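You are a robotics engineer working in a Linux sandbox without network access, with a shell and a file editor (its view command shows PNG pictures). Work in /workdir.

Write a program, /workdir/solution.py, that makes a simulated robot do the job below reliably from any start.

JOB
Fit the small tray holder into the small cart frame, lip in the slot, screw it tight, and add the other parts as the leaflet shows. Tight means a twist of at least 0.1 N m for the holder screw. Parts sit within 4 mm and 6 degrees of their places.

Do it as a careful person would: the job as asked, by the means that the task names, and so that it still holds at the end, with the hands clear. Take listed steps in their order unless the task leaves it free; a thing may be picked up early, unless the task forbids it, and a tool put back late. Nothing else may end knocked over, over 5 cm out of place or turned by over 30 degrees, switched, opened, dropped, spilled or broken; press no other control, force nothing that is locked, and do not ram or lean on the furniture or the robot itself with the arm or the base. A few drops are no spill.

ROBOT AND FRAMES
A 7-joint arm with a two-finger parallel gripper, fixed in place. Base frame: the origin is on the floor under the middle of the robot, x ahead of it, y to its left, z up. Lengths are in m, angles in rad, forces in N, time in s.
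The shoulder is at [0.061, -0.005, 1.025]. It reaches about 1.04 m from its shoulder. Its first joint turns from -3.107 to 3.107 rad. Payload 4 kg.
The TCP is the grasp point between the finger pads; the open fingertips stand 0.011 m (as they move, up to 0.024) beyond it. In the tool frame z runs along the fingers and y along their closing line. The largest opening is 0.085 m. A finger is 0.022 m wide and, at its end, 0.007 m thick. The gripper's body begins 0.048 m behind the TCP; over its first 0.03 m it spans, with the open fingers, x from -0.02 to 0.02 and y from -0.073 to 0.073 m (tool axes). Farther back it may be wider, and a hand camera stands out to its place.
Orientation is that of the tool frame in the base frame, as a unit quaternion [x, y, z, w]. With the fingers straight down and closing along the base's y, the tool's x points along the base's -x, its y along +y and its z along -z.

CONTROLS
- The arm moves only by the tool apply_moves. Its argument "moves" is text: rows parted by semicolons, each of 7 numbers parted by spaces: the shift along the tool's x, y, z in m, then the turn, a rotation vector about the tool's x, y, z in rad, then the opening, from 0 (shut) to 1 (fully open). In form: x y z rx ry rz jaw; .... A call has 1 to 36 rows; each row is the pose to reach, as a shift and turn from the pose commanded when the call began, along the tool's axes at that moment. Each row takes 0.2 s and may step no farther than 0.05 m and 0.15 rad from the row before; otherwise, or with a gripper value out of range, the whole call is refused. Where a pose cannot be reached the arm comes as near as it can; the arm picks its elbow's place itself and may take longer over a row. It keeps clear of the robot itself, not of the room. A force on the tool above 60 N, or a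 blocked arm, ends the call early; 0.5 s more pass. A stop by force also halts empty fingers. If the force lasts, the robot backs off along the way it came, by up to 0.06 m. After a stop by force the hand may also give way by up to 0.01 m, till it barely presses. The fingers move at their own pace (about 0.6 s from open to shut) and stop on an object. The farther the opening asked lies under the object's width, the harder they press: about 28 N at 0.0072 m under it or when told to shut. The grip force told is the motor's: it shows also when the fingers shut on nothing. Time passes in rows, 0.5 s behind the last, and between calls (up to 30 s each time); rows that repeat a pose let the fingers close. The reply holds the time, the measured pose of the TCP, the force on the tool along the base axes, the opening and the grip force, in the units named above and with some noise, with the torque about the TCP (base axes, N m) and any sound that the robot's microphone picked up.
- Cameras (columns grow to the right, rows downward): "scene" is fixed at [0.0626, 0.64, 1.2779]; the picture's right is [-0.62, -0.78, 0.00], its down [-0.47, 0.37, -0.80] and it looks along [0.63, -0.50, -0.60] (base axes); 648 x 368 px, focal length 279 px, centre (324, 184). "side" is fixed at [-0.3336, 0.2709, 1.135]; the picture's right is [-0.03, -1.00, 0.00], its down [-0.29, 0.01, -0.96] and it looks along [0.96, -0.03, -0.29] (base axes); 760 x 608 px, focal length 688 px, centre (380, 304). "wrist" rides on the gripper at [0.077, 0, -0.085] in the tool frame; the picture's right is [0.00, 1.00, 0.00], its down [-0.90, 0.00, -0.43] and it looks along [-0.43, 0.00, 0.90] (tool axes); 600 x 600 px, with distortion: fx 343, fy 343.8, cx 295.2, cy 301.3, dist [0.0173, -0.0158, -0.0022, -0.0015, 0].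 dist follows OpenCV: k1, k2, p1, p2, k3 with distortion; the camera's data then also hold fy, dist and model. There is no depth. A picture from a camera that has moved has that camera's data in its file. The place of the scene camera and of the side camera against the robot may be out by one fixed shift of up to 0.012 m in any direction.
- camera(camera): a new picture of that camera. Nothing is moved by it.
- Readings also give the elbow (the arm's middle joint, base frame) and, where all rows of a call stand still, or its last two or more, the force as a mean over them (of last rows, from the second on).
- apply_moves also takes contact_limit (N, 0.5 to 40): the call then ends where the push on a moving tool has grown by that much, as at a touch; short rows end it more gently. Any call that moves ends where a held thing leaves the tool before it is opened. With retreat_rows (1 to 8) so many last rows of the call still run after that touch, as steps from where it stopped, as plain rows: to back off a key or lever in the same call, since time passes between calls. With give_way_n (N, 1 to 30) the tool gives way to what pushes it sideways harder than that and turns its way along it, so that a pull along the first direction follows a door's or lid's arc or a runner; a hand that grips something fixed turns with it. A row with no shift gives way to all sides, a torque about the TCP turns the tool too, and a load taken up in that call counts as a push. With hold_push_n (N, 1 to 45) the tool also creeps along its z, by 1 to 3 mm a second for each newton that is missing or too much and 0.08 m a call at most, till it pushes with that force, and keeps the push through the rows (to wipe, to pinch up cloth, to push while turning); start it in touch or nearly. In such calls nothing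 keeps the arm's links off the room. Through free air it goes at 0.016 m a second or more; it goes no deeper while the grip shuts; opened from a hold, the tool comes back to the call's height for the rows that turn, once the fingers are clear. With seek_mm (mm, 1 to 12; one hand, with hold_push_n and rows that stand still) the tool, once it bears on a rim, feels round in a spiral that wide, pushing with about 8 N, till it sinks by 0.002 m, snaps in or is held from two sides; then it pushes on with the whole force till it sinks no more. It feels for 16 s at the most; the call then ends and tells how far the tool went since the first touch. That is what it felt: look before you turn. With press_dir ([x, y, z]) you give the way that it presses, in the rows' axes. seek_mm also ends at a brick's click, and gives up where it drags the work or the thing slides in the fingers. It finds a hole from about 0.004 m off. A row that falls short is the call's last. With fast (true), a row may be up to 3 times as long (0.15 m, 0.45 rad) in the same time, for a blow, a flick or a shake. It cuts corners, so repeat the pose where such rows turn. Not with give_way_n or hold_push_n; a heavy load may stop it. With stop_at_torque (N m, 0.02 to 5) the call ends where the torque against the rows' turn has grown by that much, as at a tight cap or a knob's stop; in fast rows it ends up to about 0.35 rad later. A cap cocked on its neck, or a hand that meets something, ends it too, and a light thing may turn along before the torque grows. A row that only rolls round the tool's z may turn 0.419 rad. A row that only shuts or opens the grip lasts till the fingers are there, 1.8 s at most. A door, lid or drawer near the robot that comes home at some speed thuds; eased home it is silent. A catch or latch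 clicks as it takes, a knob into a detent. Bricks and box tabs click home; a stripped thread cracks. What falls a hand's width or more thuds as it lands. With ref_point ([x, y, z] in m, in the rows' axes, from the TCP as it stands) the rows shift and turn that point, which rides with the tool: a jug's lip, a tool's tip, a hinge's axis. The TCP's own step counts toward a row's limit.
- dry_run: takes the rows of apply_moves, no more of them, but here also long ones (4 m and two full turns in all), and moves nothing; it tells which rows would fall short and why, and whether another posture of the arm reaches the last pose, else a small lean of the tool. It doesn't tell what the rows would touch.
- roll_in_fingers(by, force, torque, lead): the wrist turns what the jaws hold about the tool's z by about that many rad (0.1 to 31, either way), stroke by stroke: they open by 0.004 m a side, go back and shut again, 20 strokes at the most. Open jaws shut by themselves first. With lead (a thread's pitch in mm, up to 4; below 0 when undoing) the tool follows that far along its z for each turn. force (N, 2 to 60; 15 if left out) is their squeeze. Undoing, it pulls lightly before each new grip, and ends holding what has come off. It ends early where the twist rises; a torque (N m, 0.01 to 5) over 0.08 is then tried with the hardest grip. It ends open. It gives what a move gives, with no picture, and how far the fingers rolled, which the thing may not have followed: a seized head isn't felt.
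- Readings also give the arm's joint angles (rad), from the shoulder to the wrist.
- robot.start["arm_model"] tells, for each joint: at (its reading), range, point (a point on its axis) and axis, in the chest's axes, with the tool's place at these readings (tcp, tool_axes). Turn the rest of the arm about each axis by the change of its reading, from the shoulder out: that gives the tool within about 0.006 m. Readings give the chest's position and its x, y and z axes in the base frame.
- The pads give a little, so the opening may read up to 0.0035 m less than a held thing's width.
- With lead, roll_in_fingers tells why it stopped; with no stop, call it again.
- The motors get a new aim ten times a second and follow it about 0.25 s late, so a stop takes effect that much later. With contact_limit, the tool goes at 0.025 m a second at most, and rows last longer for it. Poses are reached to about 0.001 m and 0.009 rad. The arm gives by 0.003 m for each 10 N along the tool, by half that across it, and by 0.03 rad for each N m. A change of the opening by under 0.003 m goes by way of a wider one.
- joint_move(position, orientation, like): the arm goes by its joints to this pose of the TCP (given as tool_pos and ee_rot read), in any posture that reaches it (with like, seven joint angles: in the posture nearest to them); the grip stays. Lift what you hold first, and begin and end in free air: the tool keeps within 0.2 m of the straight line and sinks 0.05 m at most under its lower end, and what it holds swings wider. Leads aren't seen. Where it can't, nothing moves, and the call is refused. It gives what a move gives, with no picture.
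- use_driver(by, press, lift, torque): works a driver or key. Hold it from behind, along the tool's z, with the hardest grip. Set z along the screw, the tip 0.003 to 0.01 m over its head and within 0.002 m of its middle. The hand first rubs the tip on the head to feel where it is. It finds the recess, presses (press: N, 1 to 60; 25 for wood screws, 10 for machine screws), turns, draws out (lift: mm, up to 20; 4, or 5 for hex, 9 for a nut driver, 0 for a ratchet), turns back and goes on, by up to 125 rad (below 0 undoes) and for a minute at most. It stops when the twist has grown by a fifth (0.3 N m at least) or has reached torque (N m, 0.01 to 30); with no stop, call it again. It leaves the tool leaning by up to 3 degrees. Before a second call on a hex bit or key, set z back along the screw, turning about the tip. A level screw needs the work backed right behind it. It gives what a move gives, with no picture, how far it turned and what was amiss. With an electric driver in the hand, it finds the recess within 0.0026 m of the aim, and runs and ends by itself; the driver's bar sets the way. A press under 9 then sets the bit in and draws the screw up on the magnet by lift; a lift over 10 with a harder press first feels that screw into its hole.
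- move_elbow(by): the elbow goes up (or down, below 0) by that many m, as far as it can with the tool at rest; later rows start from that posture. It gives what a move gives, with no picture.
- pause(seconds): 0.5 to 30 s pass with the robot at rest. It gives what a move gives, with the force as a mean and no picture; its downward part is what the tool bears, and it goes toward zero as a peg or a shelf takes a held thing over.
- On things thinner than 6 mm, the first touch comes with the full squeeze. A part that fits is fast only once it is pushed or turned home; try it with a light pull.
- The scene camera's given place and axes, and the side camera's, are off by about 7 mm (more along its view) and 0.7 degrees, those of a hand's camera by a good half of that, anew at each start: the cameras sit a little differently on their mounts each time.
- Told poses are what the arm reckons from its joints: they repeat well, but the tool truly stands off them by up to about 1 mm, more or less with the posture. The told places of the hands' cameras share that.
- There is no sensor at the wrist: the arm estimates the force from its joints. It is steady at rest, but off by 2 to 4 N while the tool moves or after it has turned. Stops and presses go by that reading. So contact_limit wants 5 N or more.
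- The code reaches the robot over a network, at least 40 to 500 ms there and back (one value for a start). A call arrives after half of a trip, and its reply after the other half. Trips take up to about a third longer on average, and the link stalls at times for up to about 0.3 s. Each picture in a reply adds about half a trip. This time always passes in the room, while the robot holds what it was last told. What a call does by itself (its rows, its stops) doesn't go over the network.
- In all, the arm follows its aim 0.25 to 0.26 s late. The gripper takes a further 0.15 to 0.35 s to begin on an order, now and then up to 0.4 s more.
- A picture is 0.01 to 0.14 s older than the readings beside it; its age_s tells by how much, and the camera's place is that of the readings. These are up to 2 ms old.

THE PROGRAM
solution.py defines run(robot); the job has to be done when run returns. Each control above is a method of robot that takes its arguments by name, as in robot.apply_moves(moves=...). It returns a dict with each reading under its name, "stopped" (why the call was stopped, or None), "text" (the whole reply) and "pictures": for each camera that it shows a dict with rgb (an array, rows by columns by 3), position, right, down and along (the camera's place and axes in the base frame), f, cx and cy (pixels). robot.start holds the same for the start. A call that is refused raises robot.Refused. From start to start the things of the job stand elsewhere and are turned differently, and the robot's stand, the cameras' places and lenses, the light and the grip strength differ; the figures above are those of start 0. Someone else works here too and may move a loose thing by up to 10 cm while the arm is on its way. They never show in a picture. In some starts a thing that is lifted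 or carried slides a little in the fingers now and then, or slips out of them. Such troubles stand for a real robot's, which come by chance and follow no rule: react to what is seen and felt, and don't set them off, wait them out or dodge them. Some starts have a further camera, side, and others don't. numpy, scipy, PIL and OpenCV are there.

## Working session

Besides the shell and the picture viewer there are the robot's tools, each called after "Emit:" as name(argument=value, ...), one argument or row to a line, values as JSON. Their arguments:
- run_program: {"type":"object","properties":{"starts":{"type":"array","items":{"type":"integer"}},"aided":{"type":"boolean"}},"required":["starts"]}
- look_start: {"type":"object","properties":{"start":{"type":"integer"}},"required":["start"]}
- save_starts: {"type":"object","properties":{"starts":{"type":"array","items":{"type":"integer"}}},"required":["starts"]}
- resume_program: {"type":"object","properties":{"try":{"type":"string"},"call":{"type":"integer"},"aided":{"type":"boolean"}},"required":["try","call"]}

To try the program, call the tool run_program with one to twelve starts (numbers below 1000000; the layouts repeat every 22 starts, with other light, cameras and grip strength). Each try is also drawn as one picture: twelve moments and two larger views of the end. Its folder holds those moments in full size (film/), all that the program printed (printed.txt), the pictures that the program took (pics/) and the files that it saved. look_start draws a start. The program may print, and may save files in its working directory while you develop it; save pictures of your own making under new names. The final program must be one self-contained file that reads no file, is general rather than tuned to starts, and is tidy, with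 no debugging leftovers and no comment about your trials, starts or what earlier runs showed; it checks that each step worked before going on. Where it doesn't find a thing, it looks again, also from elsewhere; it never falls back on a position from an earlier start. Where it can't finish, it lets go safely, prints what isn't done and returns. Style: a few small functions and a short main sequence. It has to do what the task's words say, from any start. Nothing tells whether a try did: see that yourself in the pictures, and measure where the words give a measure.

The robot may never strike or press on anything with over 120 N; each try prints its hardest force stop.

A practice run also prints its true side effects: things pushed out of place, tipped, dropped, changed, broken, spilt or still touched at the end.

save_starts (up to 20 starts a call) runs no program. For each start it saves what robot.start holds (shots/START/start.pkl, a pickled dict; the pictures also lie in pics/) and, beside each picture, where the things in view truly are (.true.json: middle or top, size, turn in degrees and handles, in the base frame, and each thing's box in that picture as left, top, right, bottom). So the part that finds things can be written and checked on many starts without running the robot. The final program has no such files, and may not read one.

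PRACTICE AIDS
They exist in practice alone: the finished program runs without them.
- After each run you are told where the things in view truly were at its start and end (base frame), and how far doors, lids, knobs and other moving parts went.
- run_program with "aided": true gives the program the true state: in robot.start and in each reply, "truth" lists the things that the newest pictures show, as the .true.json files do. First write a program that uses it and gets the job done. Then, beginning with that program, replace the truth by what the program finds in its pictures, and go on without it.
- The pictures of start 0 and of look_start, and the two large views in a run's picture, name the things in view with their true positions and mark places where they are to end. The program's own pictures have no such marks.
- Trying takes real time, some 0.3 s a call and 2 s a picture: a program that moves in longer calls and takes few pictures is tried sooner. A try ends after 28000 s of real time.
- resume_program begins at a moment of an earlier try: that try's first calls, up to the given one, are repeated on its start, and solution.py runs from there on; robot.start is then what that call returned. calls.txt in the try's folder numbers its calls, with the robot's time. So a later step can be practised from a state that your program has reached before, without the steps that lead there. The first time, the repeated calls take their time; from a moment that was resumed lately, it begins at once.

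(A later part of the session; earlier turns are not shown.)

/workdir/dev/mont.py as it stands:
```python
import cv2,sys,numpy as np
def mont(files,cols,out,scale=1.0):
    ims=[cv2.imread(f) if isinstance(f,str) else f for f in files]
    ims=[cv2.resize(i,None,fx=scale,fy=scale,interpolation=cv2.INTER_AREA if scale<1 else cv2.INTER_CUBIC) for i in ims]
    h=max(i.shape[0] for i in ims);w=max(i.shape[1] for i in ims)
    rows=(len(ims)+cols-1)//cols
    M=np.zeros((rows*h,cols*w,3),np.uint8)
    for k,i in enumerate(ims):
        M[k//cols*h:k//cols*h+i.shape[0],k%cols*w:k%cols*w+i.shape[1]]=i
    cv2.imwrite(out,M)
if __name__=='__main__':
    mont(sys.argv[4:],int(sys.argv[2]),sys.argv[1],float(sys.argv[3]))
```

View /tmp/m.png

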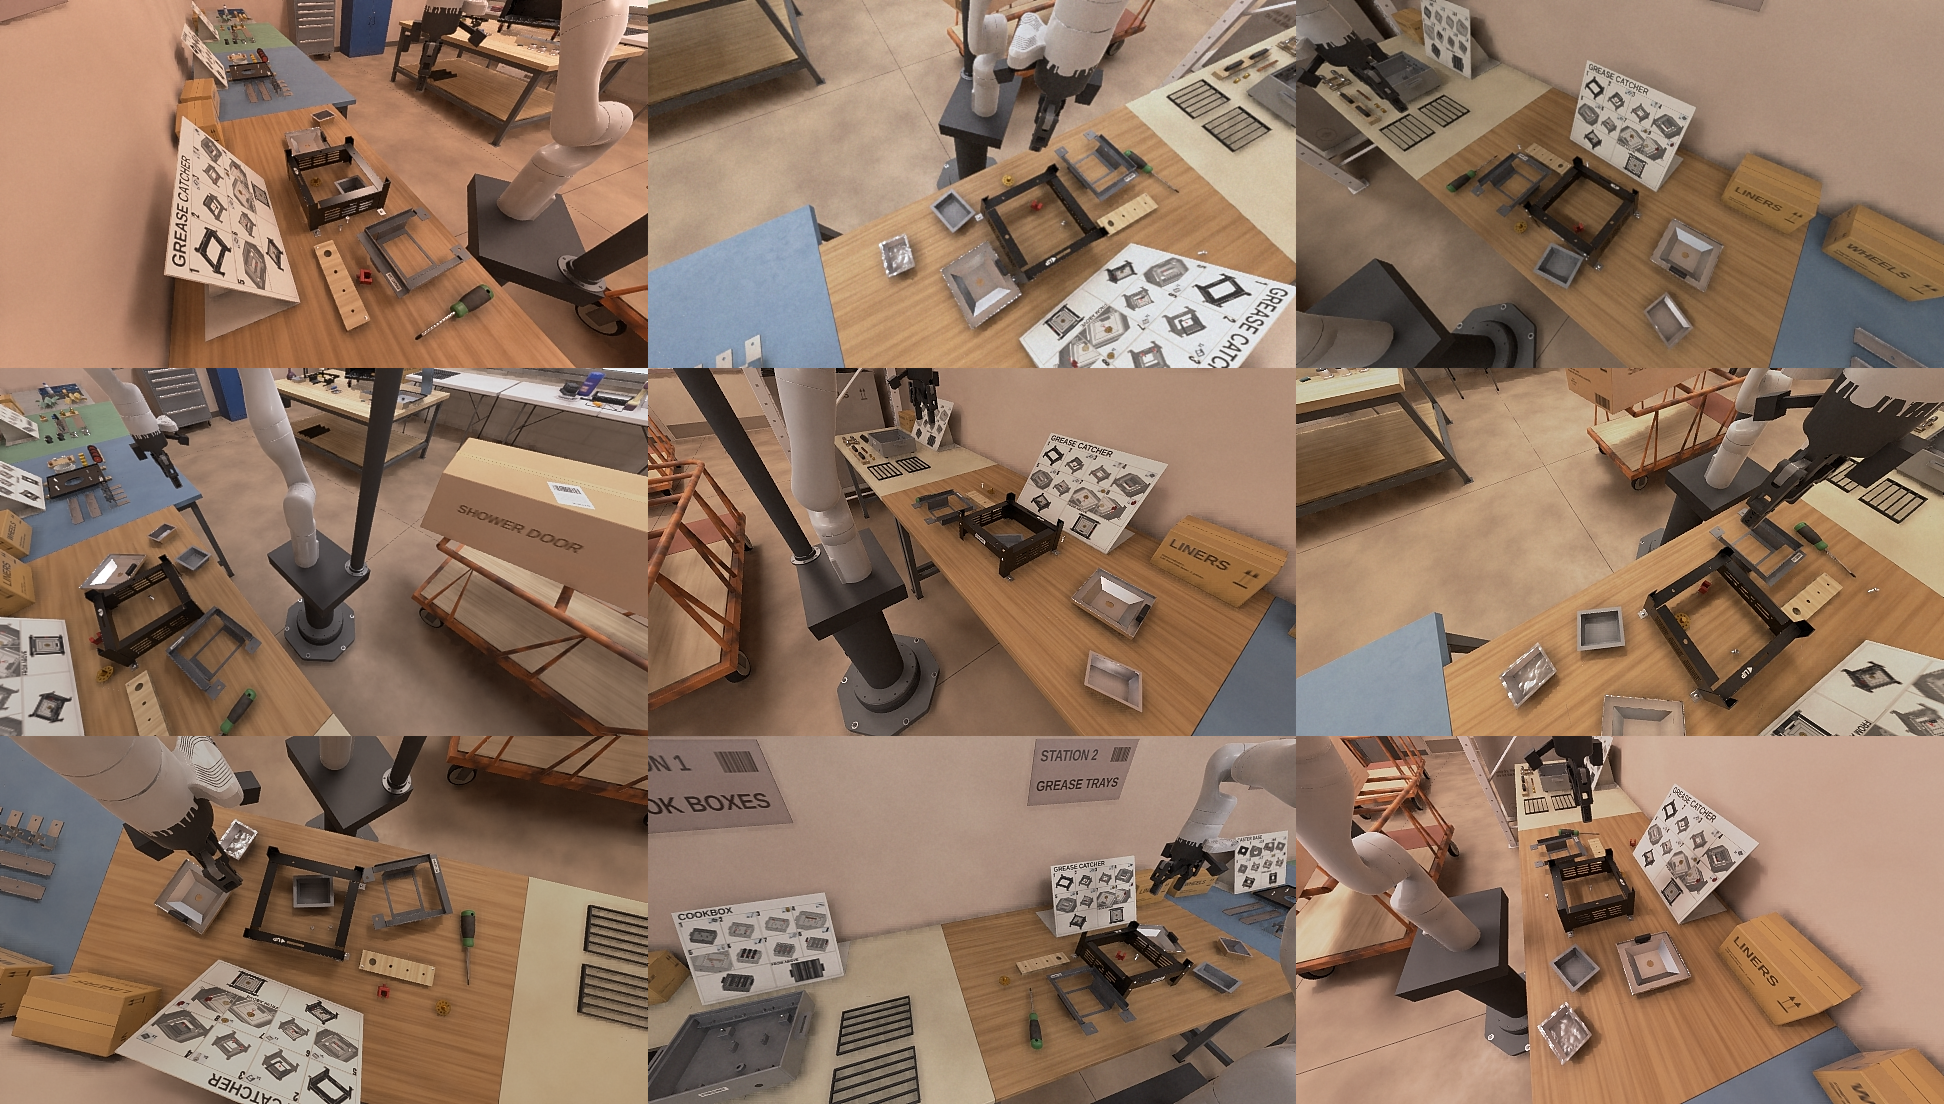

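```bash
cd /workdir; cat > dev/base.py <<'E'
import numpy as np, cv2, json, pickle
from scipy.spatial.transform import Rotation as Rot
CAM_P=np.array([0.077,0,-0.085]); 
_a=np.array([-0.4284,0,0.9036]); CAM_R=np.stack([[0,1,0],np.cross(_a,[0,1,0]),_a],1)
class Arm:
    def __init__(s,robot):
        s.r=robot; s.take(robot.start)
    def take(s,o):
        s.o=o; s.p=np.array(o['tool_pos']); s.R=Rot.from_quat(o['ee_rot']).as_matrix(); 
        if not hasattr(s,'jaw'): s.jaw=1.0 if o['gripper_force']<1 else 0.0
        return o
    def rows(s,p,R,jaw,step=0.045,ang=0.14):
        d=s.R.T@(np.array(p)-s.p); rv=Rot.from_matrix(s.R.T@R).as_rotvec()
        n=max(1,int(np.ceil(max(np.linalg.norm(d)/step,np.linalg.norm(rv)/ang))))
        return [list(d*k/n)+list(rv*k/n)+[jaw] for k in range(1,n+1)]
    def go(s,p=None,R=None,jaw=None,step=0.045,**kw):
        p=s.p.copy() if p is None else np.array(p); R=s.R.copy() if R is None else R
        if jaw is not None: s.jaw=jaw
        while True:
            rows=s.rows(p,R,s.jaw,step)
            o=s.take(s.r.apply_moves(moves=';'.join(' '.join('%.5f'%v for v in r) for r in rows[:36]),**kw))
            if len(rows)<=36 or o['stopped']: break
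        print('go',np.round(p,4),'err',np.round(s.p-p,4),np.round(Rot.from_matrix(s.R.T@R).magnitude(),3),o['stopped'],o['ft_force'],o['grip_width'],list(o.get('pictures',{})))
        return o
    def pic(s,c='wrist'):
        o=s.r.camera(camera=c); return o
def down(yaw):
    # yaw: direction in which picture 'down' (= -tool x) points
    c,s_=np.cos(yaw),np.sin(yaw)
    return np.array([[-c,-s_,0],[-s_,c,0],[0,0,-1.]])
def look(target,dist,yaw,pitch):
    """tool pose whose camera looks at target from dist; horizontal look dir yaw; pitch = angle from straight down"""
    h=np.array([np.cos(yaw),np.sin(yaw),0]); a=h*np.sin(pitch)+np.array([0,0,-np.cos(pitch)])
    right=np.array([-np.sin(yaw),np.cos(yaw),0]); Rc=np.stack([right,np.cross(a,right),a],1)
    R=Rc@CAM_R.T; c=np.array(target)-a*dist
    return c-R@CAM_P,R
E
cat dev/base.py > solution.py; cat >> solution.py <<'E'
def run(robot):
    a=Arm(robot)
    print(robot.start.get('truth'))
    o=a.go([0.55,0.04,1.1],down(0)); print(o['text']); print(o.keys())
    o=a.pic(); print(o['text']); print(o.keys())
    c=np.array([0.818,0.044,0.873]); up=np.array([0.588,0,0.808])
    p,R=look(c+up*0.1,0.3,0,np.radians(54)); a.go(p,R); a.pic()
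    for v in (0.13,0.04,-0.06):
        for u in (0.15,0.05,-0.05,-0.15):
            p,R=look(c+up*v+[0,u,0],0.16,0,np.radians(54)); a.go(p,R); a.pic()
    a.go(a.p+[-0.02,0,0.15])
E
```

```text
(no output)
```

Emit:
run_program(
  starts=[10],
  aided=true,
)

```text
start 10: the program ran to its end; ended at 34 s after 29 calls; force stops 0; side effects: none; picture: runs/004_start10/film.png
truly, at the start (base frame, m): small tray holder middle [0.406, 0.334, 0.769], turned -85.0 degrees; grease cup middle [0.37, -0.215, 0.755], turned 115.0 degrees; foil insert middle [0.32, -0.361, 0.756], turned -65.0 degrees; small drip tray middle [0.575, -0.264, 0.763], turned 178.0 degrees; drain strainer middle [0.622, 0.126, 0.754], turned 5.0 degrees; holder screw middle [0.327, 0.092, 0.751], turned 14.0 degrees; holder screw middle [0.488, 0.088, 0.751], turned 43.0 degrees; hose clip middle [0.745, 0.313, 0.757], turned 63.0 degrees; grease catcher leaflet middle [0.818, 0.044, 0.873], turned -90.0 degrees
truly, at the end (base frame, m): small tray holder middle [0.406, 0.334, 0.769], turned -85.0 degrees; grease cup middle [0.37, -0.215, 0.755], turned 115.0 degrees; foil insert middle [0.32, -0.361, 0.756], turned -65.0 degrees; small drip tray middle [0.575, -0.264, 0.763], turned 178.0 degrees; holder screw middle [0.327, 0.092, 0.751], turned 14.0 degrees; hose clip middle [0.745, 0.313, 0.757], turned 63.0 degrees; grease catcher leaflet middle [0.818, 0.044, 0.873], turned -90.0 degrees; liners carton middle [0.852, -0.396, 0.805], turned -88.0 degrees
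_top_z': [0.74, 0.762]}, {'name': 'hose clip', 'centre': [0.745, 0.313, 0.757], 'size': [0.018, 0.028, 0.035], 'yaw': 63.0, 'tilt': 0, 'foot_top_z': [0.74, 0.775]}, {'name': 'grease catcher leaflet', 'centre': [0.818, 0.044, 0.873], 'size': [0.42, 0.193, 0.265], 'yaw': -90.0, 'tilt': 0, 'foot_top_z': [0.74, 1.005]}]
go [0.55 0.04 1.1 ] err [-0.0002 -0.0002 -0.0007] 0.003 None [-1.8, 0.6, -1.5] 0.0851 []
clock: 1.1
tool_pos: [0.5498, 0.0398, 1.0993]
ee_rot: [0.0, 1.0, 0.001, -0.001]
ft_force: [-1.8, 0.6, -1.5]
wrist_torque: [-0.02, -0.29, 0.0]
grip_width: 0.0851
gripper_force: 0.0
joint angles: [-0.415, 0.607, -1.016, 1.103, 0.506, 1.674, 2.688]
elbow: [0.2721, -0.1031, 1.3739]
joints allow a turn about the tool's z of: [6.283, -0.698]
chest position: [-0.0001, 0.0001, 1.0246]
chest axes: [[1.0, 0.0, 0.0], [0.0, 1.0, 0.0], [0.0, 0.0, 1.0]]
dict_keys(['stopped', 'text', 'clock', 'tool_pos', 'ee_rot', 'ft_force', 'wrist_torque', 'grip_width', 'gripper_force', 'joint angles', 'elbow', "joints allow a turn about the tool's z of", 'chest position', 'chest axes', 'truth', 'pictures'])
taken
dict_keys(['stopped', 'text', 'taken', 'truth', 'pictures'])
go [0.7424 0.044  1.0924] err [0.0003 0.0003 0.0007] 0.01 None [-2.2, 1.1, 1.9] 0.0851 []
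go [0.8733 0.194  1.0344] err [-0.0077 -0.0086  0.0031] 0.015 None [-2.0, 0.4, 0.0] 0.0851 []
go [0.8733 0.094  1.0344] err [-0.     -0.0002  0.0011] 0.006 None [-0.4, 0.1, 0.8] 0.0851 []
go [ 0.8733 -0.006   1.0344] err [-0.      0.0007 -0.0001] 0.003 None [-2.4, 0.3, 2.2] 0.0851 []
go [ 0.8733 -0.106   1.0344] err [-0.0015  0.0196 -0.0005] 0.006 None [-2.4, 2.7, -0.1] 0.0851 []
go [0.8204 0.194  0.9617] err [ 0.0003  0.0004 -0.0003] 0.002 None [-2.7, -0.2, 1.4] 0.0851 []
go [0.8204 0.094  0.9617] err [-0.0006  0.0006  0.0003] 0.004 None [-0.8, 1.5, -0.9] 0.0851 []
go [ 0.8204 -0.006   0.9617] err [-0.0006 -0.0003 -0.0002] 0.006 None [-2.0, 0.1, 0.9] 0.0851 []
go [ 0.8204 -0.106   0.9617] err [ 0.0007 -0.0004 -0.0001] 0.003 None [-1.3, 0.1, -0.8] 0.0851 []
go [0.7616 0.194  0.8809] err [-0.0005  0.0013  0.    ] 0.002 None [-1.8, 0.8, 0.2] 0.0851 []
go [0.7616 0.094  0.8809] err [ 0.0002 -0.0009 -0.0005] 0.002 None [-1.2, 0.2, -0.8] 0.0851 []
go [ 0.7616 -0.006   0.8809] err [-0.0005  0.      0.0005] 0.004 None [0.6, 0.0, -0.7] 0.0851 []
go [ 0.7616 -0.106   0.8809] err [0.0002 0.0004 0.0009] 0.003 None [-1.1, -0.4, -0.5] 0.0851 []
go [ 0.7418 -0.1056  1.0318] err [-0.0004 -0.0014 -0.0021] 0.003 None [-1.7, -1.1, 0.1] 0.0851 []
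```

```bash
cd /workdir; ls runs/004_start10 runs/004_start10/pics; cat runs/004_start10/calls.txt | head -5 | cut -c1-200; P=runs/004_start10/pics; python3 dev/mont.py /tmp/m.png 2 1.5 $(ls $P/*wrist.png | sed -n '2,3p')
```

```text
runs/004_start10:
calls.txt
film
film.png
pics
printed.txt
solution.py

runs/004_start10/pics:
000_scene.json
000_scene.png
000_side.json
000_side.png
000_wrist.json
000_wrist.png
002_wrist.json
002_wrist.png
004_wrist.json
004_wrist.png
007_wrist.json
007_wrist.png
009_wrist.json
009_wrist.png
011_wrist.json
011_wrist.png
014_wrist.json
014_wrist.png
016_wrist.json
016_wrist.png
019_wrist.json
019_wrist.png
021_wrist.json
021_wrist.png
023_wrist.json
023_wrist.png
026_wrist.json
026_wrist.png
028_wrist.json
028_wrist.png
030_wrist.json
030_wrist.png
033_wrist.json
033_wrist.png
1 1.1 s apply_moves
2 1.3 s camera
3 3.1 s apply_moves
4 3.4 s camera
5 5.6 s apply_moves
```

View /tmp/m.png

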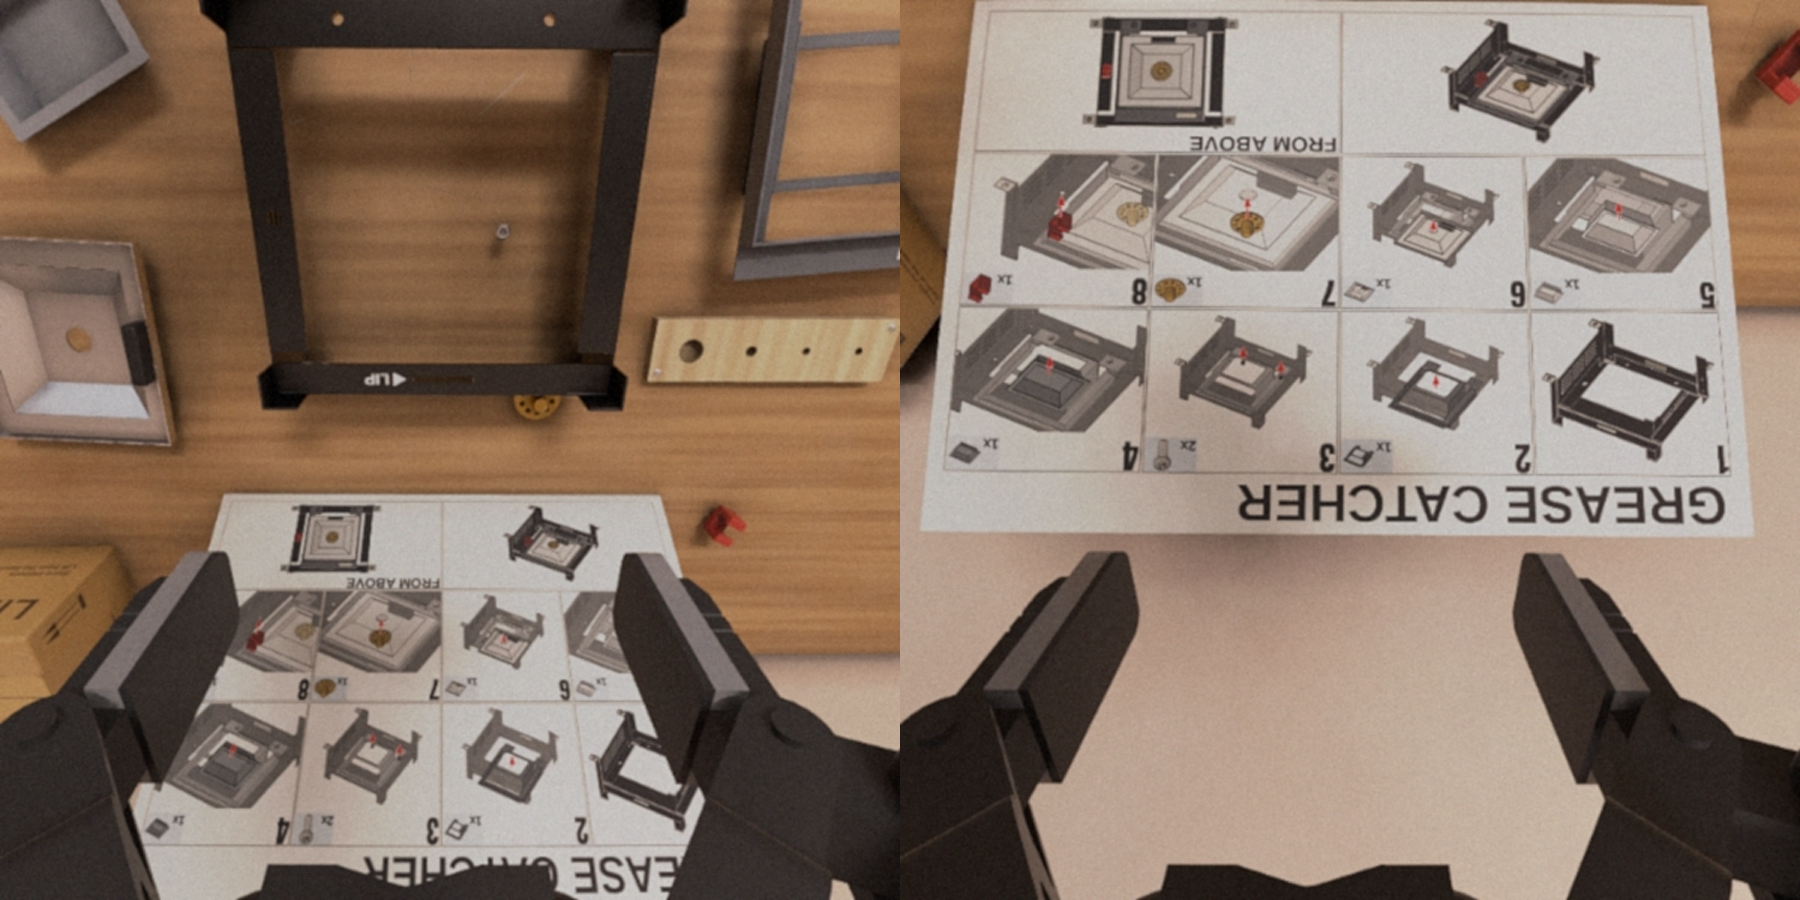

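```bash
cd /workdir; cat > dev/util.py <<'E'
import cv2,json,numpy as np,glob
def load(f):
    d=json.load(open(f[:-4]+'.json')); d={k:(np.array(v) if isinstance(v,list) else v) for k,v in d.items()}
    d['rgb']=cv2.imread(f)[:,:,::-1].copy(); return d
def KD(c):
    return np.array([[c['f'],0,c['cx']],[0,c.get('fy',c['f']),c['cy']],[0,0,1.]]),np.array(c.get('dist',np.zeros(5)),float)
def RC(c): return np.stack([c['right'],c['down'],c['along']])
def proj(c,P):
    P=np.asarray(P,float); q=(P-c['position'])@RC(c).T; K,D=KD(c)
    z=np.maximum(q[...,2],1e-4); x=np.clip(q[...,0]/z,-1.6,1.6);y=np.clip(q[...,1]/z,-1.6,1.6);r=x*x+y*y;g=1+D[0]*r+D[1]*r*r
    xd=x*g+2*D[2]*x*y+D[3]*(r+2*x*x);yd=y*g+D[2]*(r+2*y*y)+2*D[3]*x*y
    return np.stack([K[0,0]*xd+K[0,2],K[1,1]*yd+K[1,2]],-1)
def ray(c,uv):
    K,D=KD(c); n=cv2.undistortPoints(np.array(uv,float).reshape(-1,1,2),K,D).reshape(-1,2)
    return np.c_[n,np.ones(len(n))]@RC(c)
def onz(c,uv,z):
    d=ray(c,uv); return c['position']+d*((z-c['position'][2])/d[:,2])[:,None]
def rect(c,o,ex,ey,w,h,res):
    u,v=np.meshgrid((np.arange(int(w/res))+.5)*res-w/2,(np.arange(int(h/res))+.5)*res-h/2)
    P=np.array(o)+u[...,None]*np.array(ex)+v[...,None]*np.array(ey); m=proj(c,P).astype(np.float32)
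    return cv2.remap(c['rgb'],m[...,0],m[...,1],cv2.INTER_CUBIC),m
def tri(cs,uvs):
    A=np.zeros((3,3));b=np.zeros(3)
    for c,uv in zip(cs,uvs):
        d=ray(c,uv)[0];d/=np.linalg.norm(d);M=np.eye(3)-np.outer(d,d);A+=M;b+=M@c['position']
    P=np.linalg.solve(A,b); return P,[np.round(proj(c,P)-uv,1) for c,uv in zip(cs,uvs)]
def save(f,rgb): cv2.imwrite(f,np.ascontiguousarray(rgb[:,:,::-1]) if rgb.ndim==3 else rgb)
def gam(i,g=0.6): return (255*(i/255.)**g).astype(np.uint8)
E
cat > /tmp/a.py <<'E'
import sys; sys.path.insert(0,'dev')
from util import *
from mont import mont
fs=sorted(glob.glob('runs/004_start10/pics/*wrist.png'))[3:]
ims=[cv2.imread(f)[::-1,::-1][230:560,130:480] for f in fs]
mont(ims[0:4],2,'/tmp/m1.png',2.6)
mont(ims[4:8],2,'/tmp/m2.png',2.6)
ims=[cv2.imread(f)[::-1,::-1][230:560,:] for f in fs]
mont([ims[8][:,200:],ims[9][:,:400],ims[10][:,200:],ims[11][:,:400]],2,'/tmp/m3.png',2.4)
E
python3 /tmp/a.py
```

```text
(no output)
```

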